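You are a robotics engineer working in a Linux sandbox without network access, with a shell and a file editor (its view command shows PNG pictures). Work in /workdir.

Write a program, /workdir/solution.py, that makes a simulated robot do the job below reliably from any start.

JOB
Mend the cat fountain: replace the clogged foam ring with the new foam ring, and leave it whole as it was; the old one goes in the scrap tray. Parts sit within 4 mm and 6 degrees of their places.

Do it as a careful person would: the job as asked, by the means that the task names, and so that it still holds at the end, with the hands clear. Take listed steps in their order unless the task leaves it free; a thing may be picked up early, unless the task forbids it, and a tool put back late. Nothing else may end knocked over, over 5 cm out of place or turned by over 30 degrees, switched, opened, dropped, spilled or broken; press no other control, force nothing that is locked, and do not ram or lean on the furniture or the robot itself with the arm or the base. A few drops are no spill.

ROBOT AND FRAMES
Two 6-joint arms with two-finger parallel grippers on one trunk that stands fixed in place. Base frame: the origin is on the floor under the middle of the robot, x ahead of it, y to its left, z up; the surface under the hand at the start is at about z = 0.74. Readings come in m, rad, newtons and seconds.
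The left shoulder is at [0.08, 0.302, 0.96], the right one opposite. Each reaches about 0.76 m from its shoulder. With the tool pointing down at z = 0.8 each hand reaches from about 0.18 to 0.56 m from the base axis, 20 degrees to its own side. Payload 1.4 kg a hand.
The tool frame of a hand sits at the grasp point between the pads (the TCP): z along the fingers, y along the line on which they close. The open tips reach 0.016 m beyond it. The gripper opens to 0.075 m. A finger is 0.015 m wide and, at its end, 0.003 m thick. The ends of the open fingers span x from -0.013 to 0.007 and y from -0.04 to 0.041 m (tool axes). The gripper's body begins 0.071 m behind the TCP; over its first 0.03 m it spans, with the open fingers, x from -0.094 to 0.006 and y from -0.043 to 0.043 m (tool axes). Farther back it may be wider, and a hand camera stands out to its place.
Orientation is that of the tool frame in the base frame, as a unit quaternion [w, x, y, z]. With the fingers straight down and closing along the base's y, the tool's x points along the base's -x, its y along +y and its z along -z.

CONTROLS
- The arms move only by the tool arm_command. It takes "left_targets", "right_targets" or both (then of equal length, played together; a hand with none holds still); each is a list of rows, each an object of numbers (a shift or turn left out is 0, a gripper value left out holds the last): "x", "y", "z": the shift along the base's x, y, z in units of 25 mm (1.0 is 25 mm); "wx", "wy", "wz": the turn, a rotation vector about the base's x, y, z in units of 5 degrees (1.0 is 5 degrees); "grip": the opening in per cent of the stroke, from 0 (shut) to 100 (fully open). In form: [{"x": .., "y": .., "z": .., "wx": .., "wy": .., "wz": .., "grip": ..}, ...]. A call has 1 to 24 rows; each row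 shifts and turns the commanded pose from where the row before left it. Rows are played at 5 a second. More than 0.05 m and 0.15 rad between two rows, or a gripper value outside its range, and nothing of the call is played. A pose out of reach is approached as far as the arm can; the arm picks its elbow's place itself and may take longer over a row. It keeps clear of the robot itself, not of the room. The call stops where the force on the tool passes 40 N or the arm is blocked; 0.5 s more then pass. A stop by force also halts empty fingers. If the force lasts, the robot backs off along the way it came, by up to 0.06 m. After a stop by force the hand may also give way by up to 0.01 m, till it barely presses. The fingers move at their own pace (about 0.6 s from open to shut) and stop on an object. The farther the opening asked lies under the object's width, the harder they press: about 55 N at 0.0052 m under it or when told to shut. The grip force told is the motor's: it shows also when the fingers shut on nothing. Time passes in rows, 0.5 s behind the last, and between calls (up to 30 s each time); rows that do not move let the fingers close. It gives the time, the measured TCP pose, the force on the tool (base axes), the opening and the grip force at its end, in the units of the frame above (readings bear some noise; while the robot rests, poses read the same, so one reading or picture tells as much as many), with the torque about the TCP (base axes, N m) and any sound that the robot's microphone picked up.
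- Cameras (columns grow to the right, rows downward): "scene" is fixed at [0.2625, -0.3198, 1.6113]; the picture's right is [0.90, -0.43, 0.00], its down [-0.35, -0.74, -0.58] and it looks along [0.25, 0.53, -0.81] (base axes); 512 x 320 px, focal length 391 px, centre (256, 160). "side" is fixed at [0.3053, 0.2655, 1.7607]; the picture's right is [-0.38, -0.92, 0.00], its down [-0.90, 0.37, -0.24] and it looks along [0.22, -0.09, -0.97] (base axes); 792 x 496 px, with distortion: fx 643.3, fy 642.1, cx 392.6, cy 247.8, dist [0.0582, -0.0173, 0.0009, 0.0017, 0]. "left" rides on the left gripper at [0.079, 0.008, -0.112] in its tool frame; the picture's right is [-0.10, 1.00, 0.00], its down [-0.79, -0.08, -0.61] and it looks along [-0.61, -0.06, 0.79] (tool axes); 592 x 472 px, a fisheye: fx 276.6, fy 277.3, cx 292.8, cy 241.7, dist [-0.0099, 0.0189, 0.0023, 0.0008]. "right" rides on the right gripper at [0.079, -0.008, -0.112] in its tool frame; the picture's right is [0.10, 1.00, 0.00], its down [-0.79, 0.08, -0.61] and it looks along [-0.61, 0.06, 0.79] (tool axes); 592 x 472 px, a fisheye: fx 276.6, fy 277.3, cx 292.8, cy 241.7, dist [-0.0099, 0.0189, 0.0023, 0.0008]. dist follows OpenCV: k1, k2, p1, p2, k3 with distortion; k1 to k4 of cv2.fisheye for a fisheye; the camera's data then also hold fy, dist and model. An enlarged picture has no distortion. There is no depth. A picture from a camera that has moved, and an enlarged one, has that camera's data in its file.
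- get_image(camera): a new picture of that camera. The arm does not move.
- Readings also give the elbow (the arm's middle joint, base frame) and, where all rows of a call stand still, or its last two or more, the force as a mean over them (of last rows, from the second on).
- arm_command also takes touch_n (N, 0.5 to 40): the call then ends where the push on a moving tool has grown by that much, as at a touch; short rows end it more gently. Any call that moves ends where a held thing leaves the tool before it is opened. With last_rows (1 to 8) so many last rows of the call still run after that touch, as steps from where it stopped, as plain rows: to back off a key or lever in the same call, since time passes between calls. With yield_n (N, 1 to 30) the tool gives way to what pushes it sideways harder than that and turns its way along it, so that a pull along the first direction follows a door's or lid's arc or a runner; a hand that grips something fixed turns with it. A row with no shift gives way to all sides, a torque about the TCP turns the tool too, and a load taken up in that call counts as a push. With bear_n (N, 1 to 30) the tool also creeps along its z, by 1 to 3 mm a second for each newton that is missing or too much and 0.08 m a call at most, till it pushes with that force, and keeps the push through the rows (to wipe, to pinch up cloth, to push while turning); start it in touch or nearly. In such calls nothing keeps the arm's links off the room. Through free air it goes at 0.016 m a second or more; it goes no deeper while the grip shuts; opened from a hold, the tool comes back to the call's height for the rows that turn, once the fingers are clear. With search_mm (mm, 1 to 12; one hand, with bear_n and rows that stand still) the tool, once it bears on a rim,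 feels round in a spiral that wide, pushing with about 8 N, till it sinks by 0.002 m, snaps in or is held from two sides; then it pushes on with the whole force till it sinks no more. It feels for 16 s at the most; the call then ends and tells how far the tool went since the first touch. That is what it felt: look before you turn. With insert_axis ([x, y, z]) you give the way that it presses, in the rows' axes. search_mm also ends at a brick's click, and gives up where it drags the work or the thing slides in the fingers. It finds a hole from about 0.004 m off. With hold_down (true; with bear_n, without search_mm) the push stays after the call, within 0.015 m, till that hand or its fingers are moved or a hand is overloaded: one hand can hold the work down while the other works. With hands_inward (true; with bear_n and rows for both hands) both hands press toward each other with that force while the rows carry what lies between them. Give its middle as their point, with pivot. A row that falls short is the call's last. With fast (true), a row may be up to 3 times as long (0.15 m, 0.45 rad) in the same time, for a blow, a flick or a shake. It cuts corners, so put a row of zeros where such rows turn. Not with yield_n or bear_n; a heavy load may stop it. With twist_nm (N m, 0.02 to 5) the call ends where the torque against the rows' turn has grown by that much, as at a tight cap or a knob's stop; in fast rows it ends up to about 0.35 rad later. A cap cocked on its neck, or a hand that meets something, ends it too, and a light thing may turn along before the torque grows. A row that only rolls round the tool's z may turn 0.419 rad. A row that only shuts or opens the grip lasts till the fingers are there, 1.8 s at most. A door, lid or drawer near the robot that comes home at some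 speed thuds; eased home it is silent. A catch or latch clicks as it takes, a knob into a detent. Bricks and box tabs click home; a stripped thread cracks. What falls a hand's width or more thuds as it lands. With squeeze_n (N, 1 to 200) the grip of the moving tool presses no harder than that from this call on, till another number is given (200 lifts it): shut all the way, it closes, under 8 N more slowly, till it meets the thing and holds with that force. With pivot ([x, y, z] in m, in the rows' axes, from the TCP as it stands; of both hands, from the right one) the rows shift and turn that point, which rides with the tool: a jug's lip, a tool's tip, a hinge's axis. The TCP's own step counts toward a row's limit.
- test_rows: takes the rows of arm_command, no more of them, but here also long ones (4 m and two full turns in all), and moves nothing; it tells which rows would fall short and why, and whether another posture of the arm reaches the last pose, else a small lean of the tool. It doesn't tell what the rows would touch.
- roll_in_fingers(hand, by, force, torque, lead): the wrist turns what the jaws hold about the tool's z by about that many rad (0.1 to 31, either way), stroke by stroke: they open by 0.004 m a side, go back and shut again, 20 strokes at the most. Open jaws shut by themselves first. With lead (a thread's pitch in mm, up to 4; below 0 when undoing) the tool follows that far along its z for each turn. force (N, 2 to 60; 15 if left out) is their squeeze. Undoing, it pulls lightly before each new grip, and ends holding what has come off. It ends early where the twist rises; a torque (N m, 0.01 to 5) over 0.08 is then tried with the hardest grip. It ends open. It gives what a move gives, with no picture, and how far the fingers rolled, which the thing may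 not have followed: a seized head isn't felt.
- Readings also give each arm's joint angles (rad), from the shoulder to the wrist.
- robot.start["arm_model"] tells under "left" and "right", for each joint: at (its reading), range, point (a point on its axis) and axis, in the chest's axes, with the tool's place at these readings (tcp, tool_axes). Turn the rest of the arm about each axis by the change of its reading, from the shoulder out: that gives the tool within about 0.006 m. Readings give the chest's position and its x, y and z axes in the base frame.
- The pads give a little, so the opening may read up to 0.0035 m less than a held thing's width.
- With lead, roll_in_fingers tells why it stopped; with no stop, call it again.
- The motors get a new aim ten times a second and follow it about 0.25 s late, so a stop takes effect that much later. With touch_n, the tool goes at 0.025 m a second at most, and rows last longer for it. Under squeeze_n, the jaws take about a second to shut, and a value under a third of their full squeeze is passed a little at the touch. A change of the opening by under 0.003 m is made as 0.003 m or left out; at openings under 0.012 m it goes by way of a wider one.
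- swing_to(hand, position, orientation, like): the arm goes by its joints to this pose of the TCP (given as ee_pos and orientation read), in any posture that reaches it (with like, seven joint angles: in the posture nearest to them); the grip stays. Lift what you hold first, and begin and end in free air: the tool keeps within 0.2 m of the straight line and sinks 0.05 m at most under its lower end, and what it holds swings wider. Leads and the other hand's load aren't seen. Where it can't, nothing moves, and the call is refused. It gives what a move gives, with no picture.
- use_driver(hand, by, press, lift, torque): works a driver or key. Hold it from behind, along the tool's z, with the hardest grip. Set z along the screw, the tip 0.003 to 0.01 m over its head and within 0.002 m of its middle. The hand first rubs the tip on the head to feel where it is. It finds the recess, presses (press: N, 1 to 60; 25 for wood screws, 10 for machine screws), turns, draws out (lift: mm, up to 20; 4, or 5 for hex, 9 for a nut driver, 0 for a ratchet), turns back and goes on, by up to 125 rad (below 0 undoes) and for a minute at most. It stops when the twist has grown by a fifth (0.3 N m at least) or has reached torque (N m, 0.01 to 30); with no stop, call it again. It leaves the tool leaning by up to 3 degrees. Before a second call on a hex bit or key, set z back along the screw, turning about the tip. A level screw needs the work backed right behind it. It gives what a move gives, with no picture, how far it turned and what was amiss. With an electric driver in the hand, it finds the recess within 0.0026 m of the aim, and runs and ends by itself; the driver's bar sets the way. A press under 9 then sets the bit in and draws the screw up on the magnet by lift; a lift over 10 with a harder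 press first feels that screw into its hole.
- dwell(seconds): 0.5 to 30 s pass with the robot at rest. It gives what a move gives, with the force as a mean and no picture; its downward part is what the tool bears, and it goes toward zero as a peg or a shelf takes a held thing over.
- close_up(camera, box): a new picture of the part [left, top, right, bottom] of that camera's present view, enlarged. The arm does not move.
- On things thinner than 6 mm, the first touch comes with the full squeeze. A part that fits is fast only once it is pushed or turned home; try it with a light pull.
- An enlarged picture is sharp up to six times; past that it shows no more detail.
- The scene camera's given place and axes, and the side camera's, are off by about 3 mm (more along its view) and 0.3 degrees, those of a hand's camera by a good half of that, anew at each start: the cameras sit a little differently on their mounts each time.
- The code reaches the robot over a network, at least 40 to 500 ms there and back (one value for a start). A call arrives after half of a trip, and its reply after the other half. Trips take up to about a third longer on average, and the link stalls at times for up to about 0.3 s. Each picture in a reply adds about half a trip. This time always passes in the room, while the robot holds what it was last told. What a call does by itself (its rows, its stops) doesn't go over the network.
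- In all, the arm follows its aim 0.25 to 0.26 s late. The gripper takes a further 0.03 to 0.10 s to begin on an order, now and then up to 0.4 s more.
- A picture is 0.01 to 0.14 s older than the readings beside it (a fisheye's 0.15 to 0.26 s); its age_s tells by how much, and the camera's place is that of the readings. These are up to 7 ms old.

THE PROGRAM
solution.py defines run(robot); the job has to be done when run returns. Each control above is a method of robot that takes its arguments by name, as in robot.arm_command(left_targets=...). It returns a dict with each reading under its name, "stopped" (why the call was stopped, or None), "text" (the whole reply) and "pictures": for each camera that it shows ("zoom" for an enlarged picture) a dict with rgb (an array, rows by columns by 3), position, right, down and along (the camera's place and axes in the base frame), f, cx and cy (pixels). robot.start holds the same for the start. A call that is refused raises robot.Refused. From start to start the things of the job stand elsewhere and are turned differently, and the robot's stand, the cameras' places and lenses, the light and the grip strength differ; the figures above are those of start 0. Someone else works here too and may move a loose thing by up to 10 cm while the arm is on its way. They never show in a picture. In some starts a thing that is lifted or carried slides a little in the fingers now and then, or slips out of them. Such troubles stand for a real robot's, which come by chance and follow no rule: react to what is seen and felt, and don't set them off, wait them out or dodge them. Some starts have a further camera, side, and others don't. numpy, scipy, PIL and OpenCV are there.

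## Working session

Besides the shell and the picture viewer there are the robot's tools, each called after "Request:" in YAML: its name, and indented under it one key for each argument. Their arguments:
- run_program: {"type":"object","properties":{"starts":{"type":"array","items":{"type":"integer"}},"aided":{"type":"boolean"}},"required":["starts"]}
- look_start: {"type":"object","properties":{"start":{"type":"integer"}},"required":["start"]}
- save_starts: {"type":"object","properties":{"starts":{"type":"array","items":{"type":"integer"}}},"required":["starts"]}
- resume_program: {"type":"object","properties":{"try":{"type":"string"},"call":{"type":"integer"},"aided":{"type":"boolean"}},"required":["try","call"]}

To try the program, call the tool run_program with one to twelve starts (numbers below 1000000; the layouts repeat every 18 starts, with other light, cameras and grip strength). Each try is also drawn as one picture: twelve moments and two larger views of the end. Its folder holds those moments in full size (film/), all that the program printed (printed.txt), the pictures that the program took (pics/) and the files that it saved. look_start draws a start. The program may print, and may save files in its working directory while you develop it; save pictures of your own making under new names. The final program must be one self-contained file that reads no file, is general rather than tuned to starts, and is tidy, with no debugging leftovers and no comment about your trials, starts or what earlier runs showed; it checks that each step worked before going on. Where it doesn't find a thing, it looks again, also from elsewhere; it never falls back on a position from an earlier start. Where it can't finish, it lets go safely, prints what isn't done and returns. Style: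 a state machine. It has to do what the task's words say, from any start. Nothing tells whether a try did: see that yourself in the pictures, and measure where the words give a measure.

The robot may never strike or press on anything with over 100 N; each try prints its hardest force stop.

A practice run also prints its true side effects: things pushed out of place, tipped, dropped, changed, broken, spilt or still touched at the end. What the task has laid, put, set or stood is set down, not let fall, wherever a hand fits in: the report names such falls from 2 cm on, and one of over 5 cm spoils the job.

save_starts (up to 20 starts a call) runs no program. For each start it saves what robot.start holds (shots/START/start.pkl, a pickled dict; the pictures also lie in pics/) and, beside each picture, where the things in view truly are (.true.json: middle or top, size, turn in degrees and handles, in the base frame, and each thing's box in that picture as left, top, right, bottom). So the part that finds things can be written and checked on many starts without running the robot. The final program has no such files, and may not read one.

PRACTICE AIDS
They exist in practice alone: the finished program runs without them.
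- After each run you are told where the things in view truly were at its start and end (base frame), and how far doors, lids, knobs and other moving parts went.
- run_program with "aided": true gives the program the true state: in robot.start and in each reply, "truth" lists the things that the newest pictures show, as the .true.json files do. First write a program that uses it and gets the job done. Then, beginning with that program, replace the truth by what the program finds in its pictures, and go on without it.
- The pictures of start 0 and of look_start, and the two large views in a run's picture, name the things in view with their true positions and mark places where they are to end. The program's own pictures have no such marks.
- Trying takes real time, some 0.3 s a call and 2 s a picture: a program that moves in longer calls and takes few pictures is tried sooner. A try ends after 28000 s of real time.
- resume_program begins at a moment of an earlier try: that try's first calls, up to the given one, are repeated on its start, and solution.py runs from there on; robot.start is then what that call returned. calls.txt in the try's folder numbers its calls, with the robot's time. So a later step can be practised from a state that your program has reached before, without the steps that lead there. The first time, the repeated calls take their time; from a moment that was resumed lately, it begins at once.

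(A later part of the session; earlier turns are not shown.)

View /workdir/pics/seats1.png

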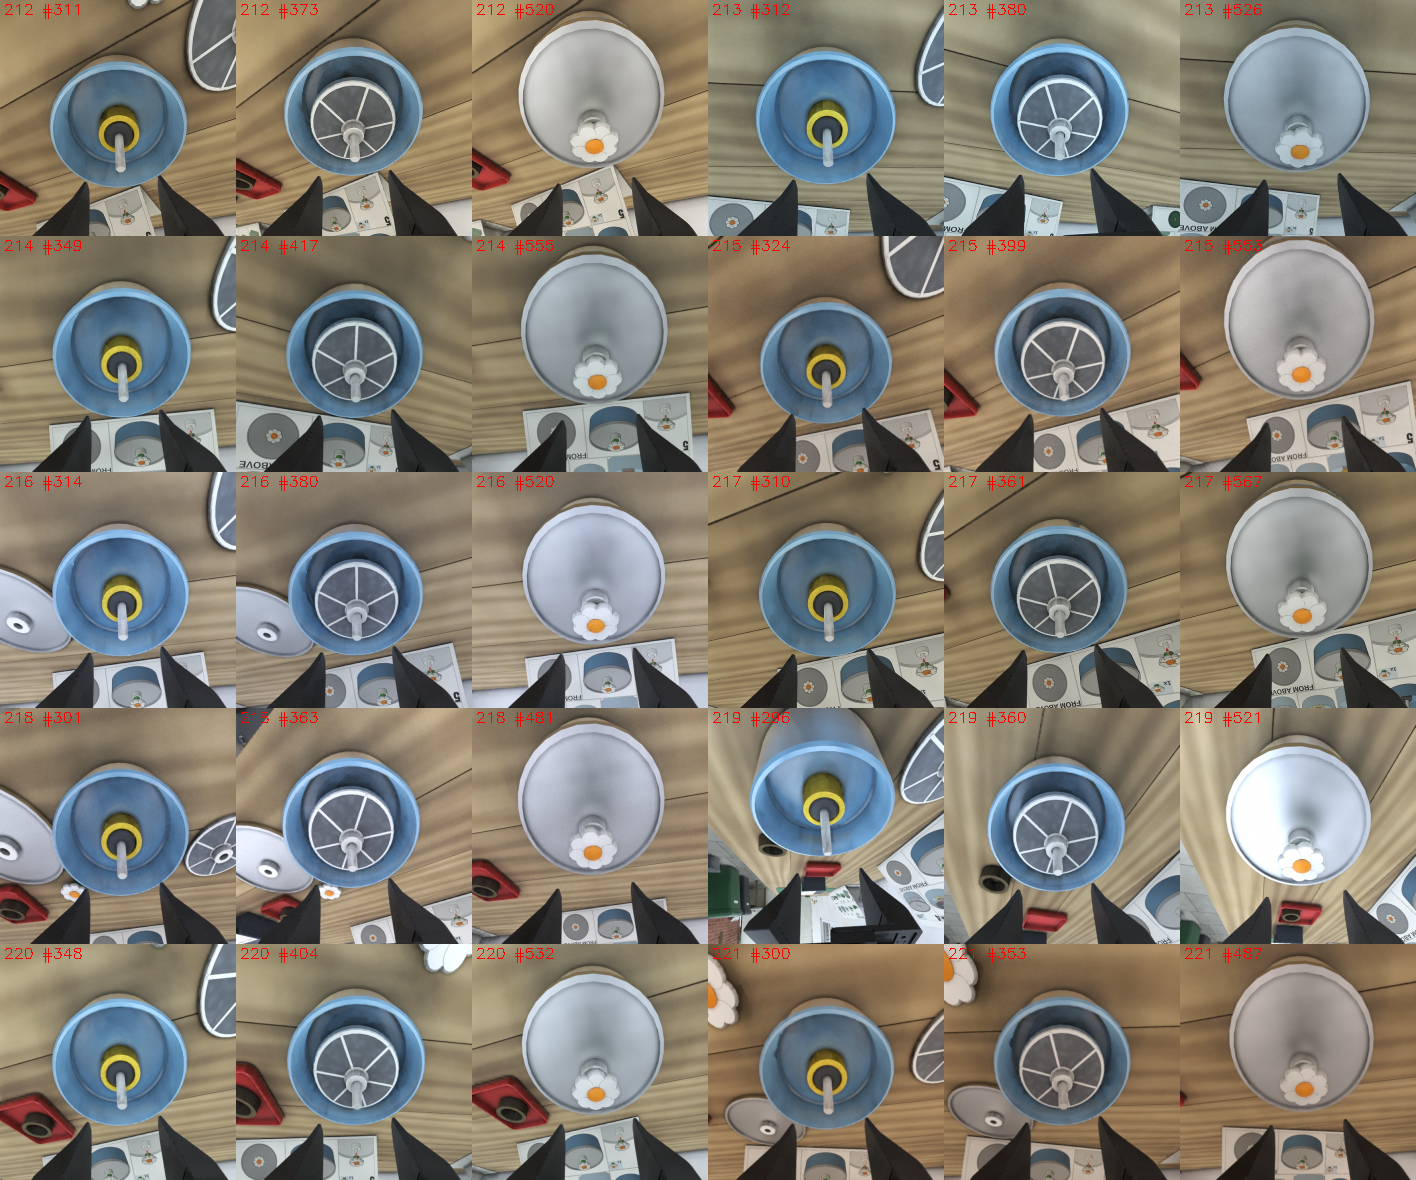

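View /workdir/pics/seats2.png

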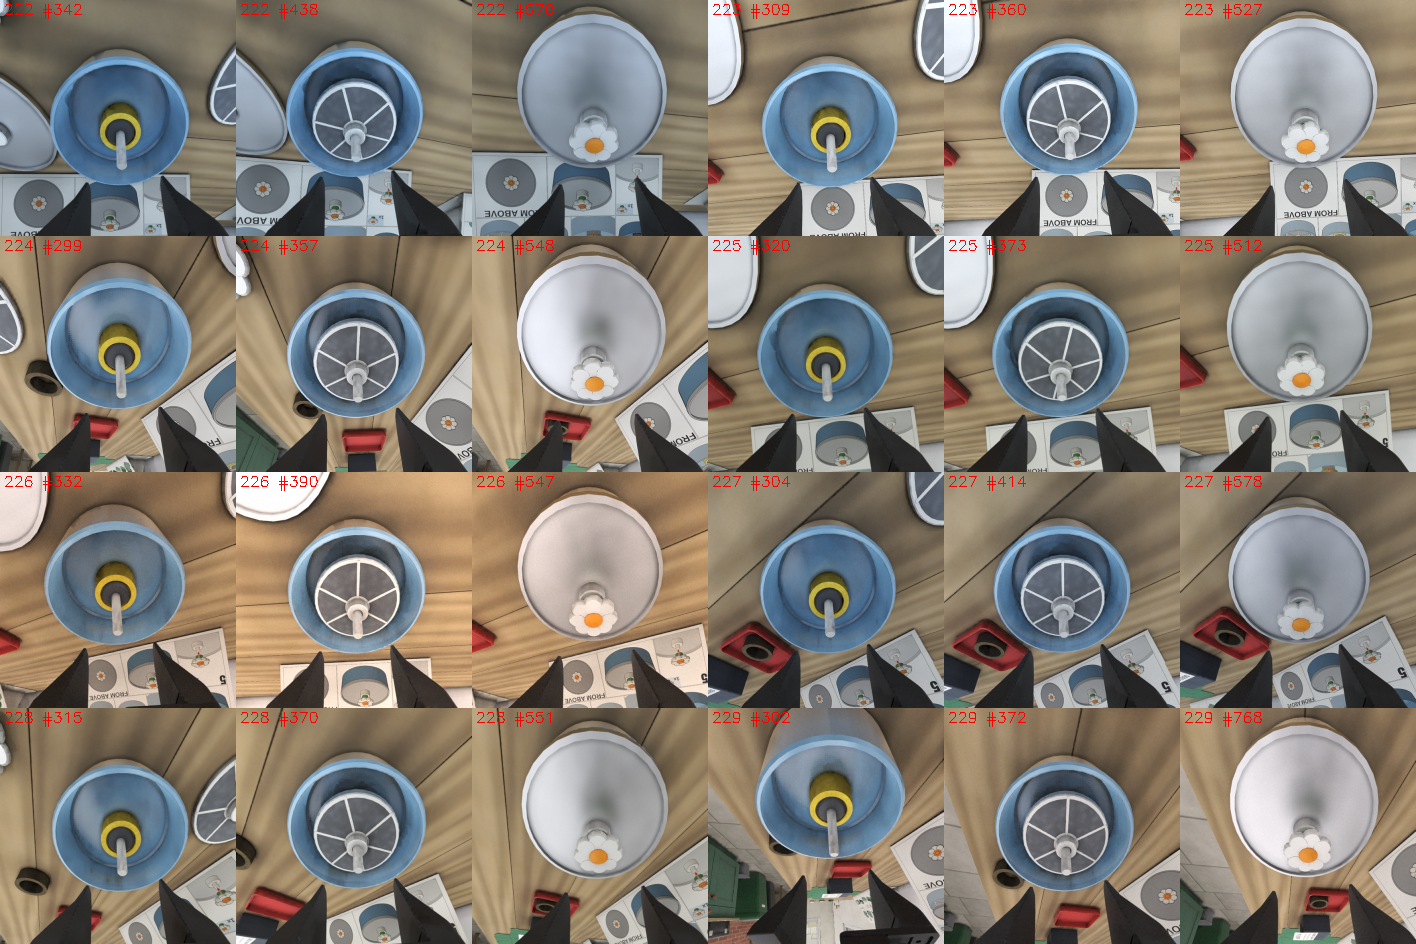

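View /workdir/pics/slips.png

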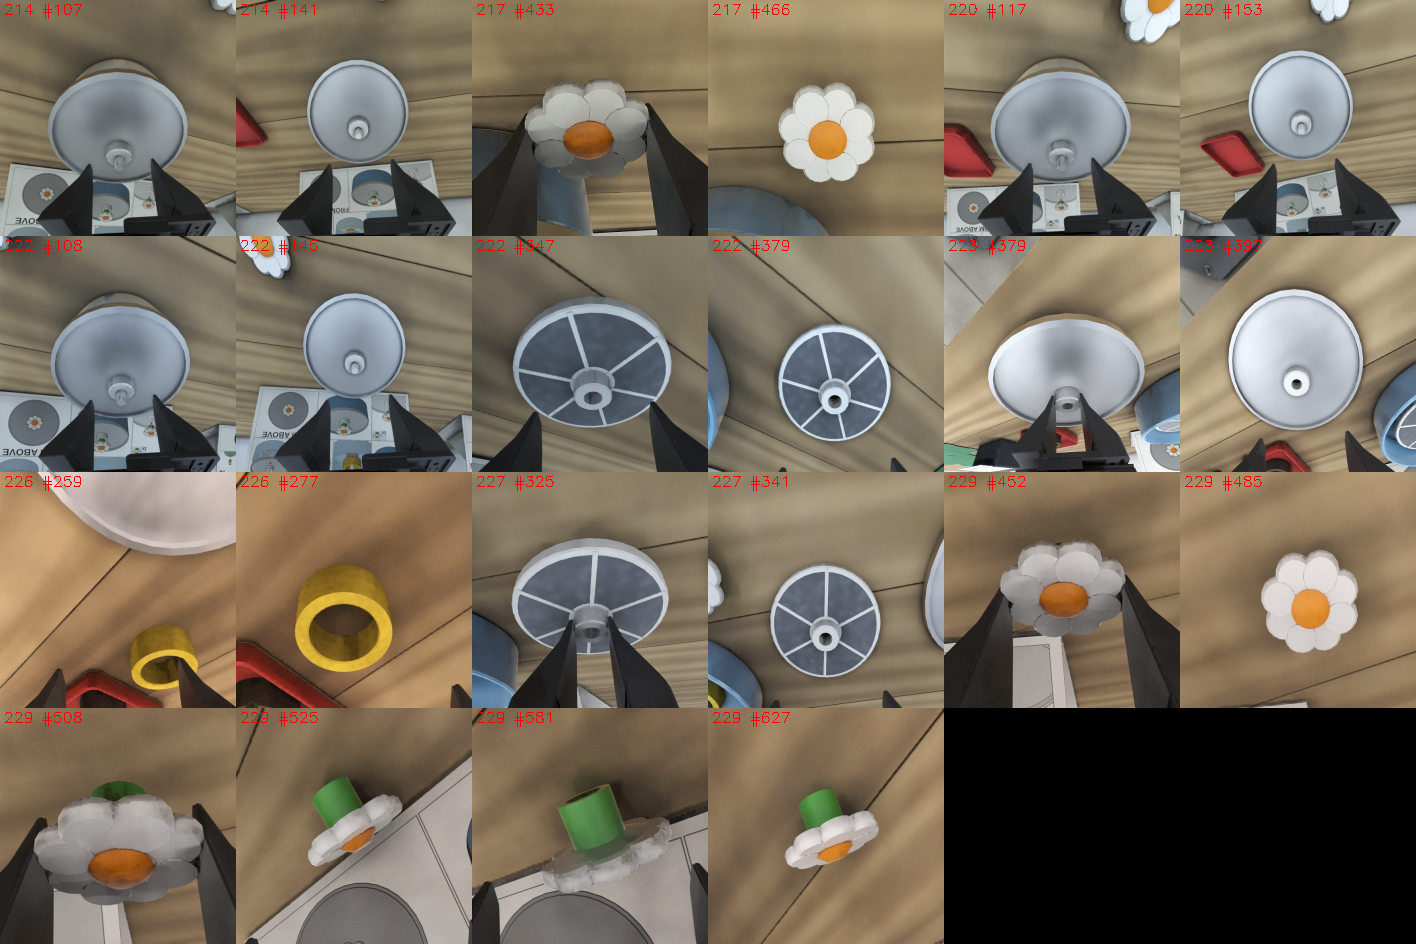

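View /workdir/runs/057_start229/film.png

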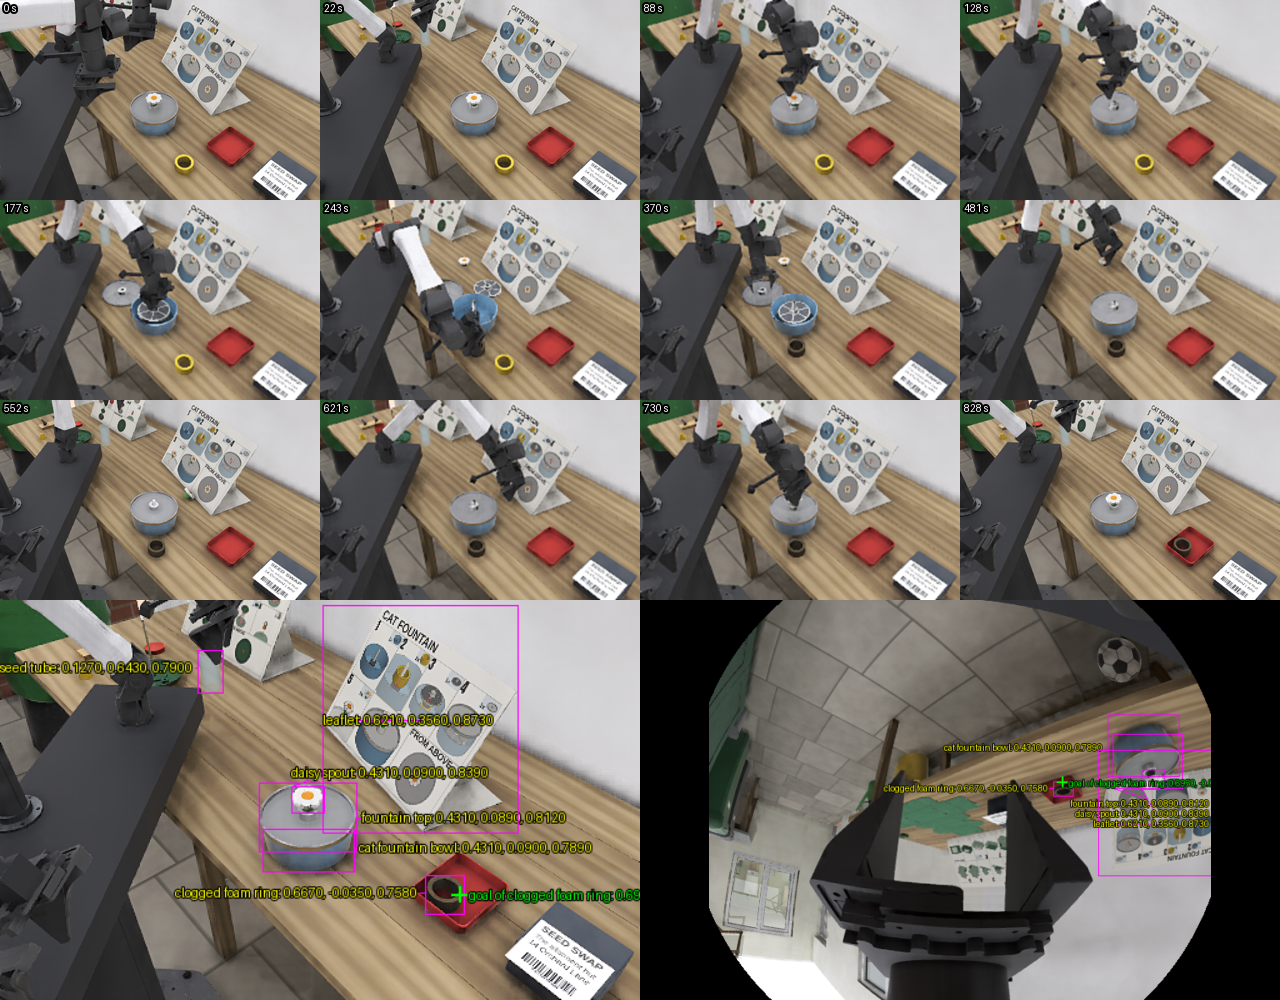

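```bash
cd /workdir && md5sum solution.py dev/final_v2.py runs/05[567]_*/solution.py | awk '{print $1}' | sort | uniq -c; head -22 solution.py; grep -n "print(" solution.py; grep -n -i "truth\|open(\|pickle\|imwrite\|sleep" solution.py
```

```text
     20 2d7902e9c6df2cca9b2fad74cbf74fa9
"""Replace the cat fountain's clogged foam ring.

The daisy, the top and the filter are lifted off the riser tube and parked on the bench, the old
ring goes into the scrap tray, and the new ring, the filter, the top and the daisy go back on.
All parts are round, so each is located by fitting its circular edges in a hand camera's picture.
The same fits calibrate the arm, whose readings are off by some degrees at each joint.
"""
import re
from contextlib import suppress
from copy import copy
from dataclasses import dataclass
from enum import Enum
from functools import cache, cached_property
from itertools import islice

import cv2
import numpy as np
from scipy.spatial import cKDTree
from scipy.spatial.transform import Rotation

UP = np.array([0.0, 0.0, 1.0])

2009:        print('The fountain is mended and the clogged ring is in the scrap tray.')
2011:            print('Not done: turn the daisy back to how it was.')
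2065:        print(f'Given up, because {reason}. Not done: {", ".join(left) or "the last check"}.')
```

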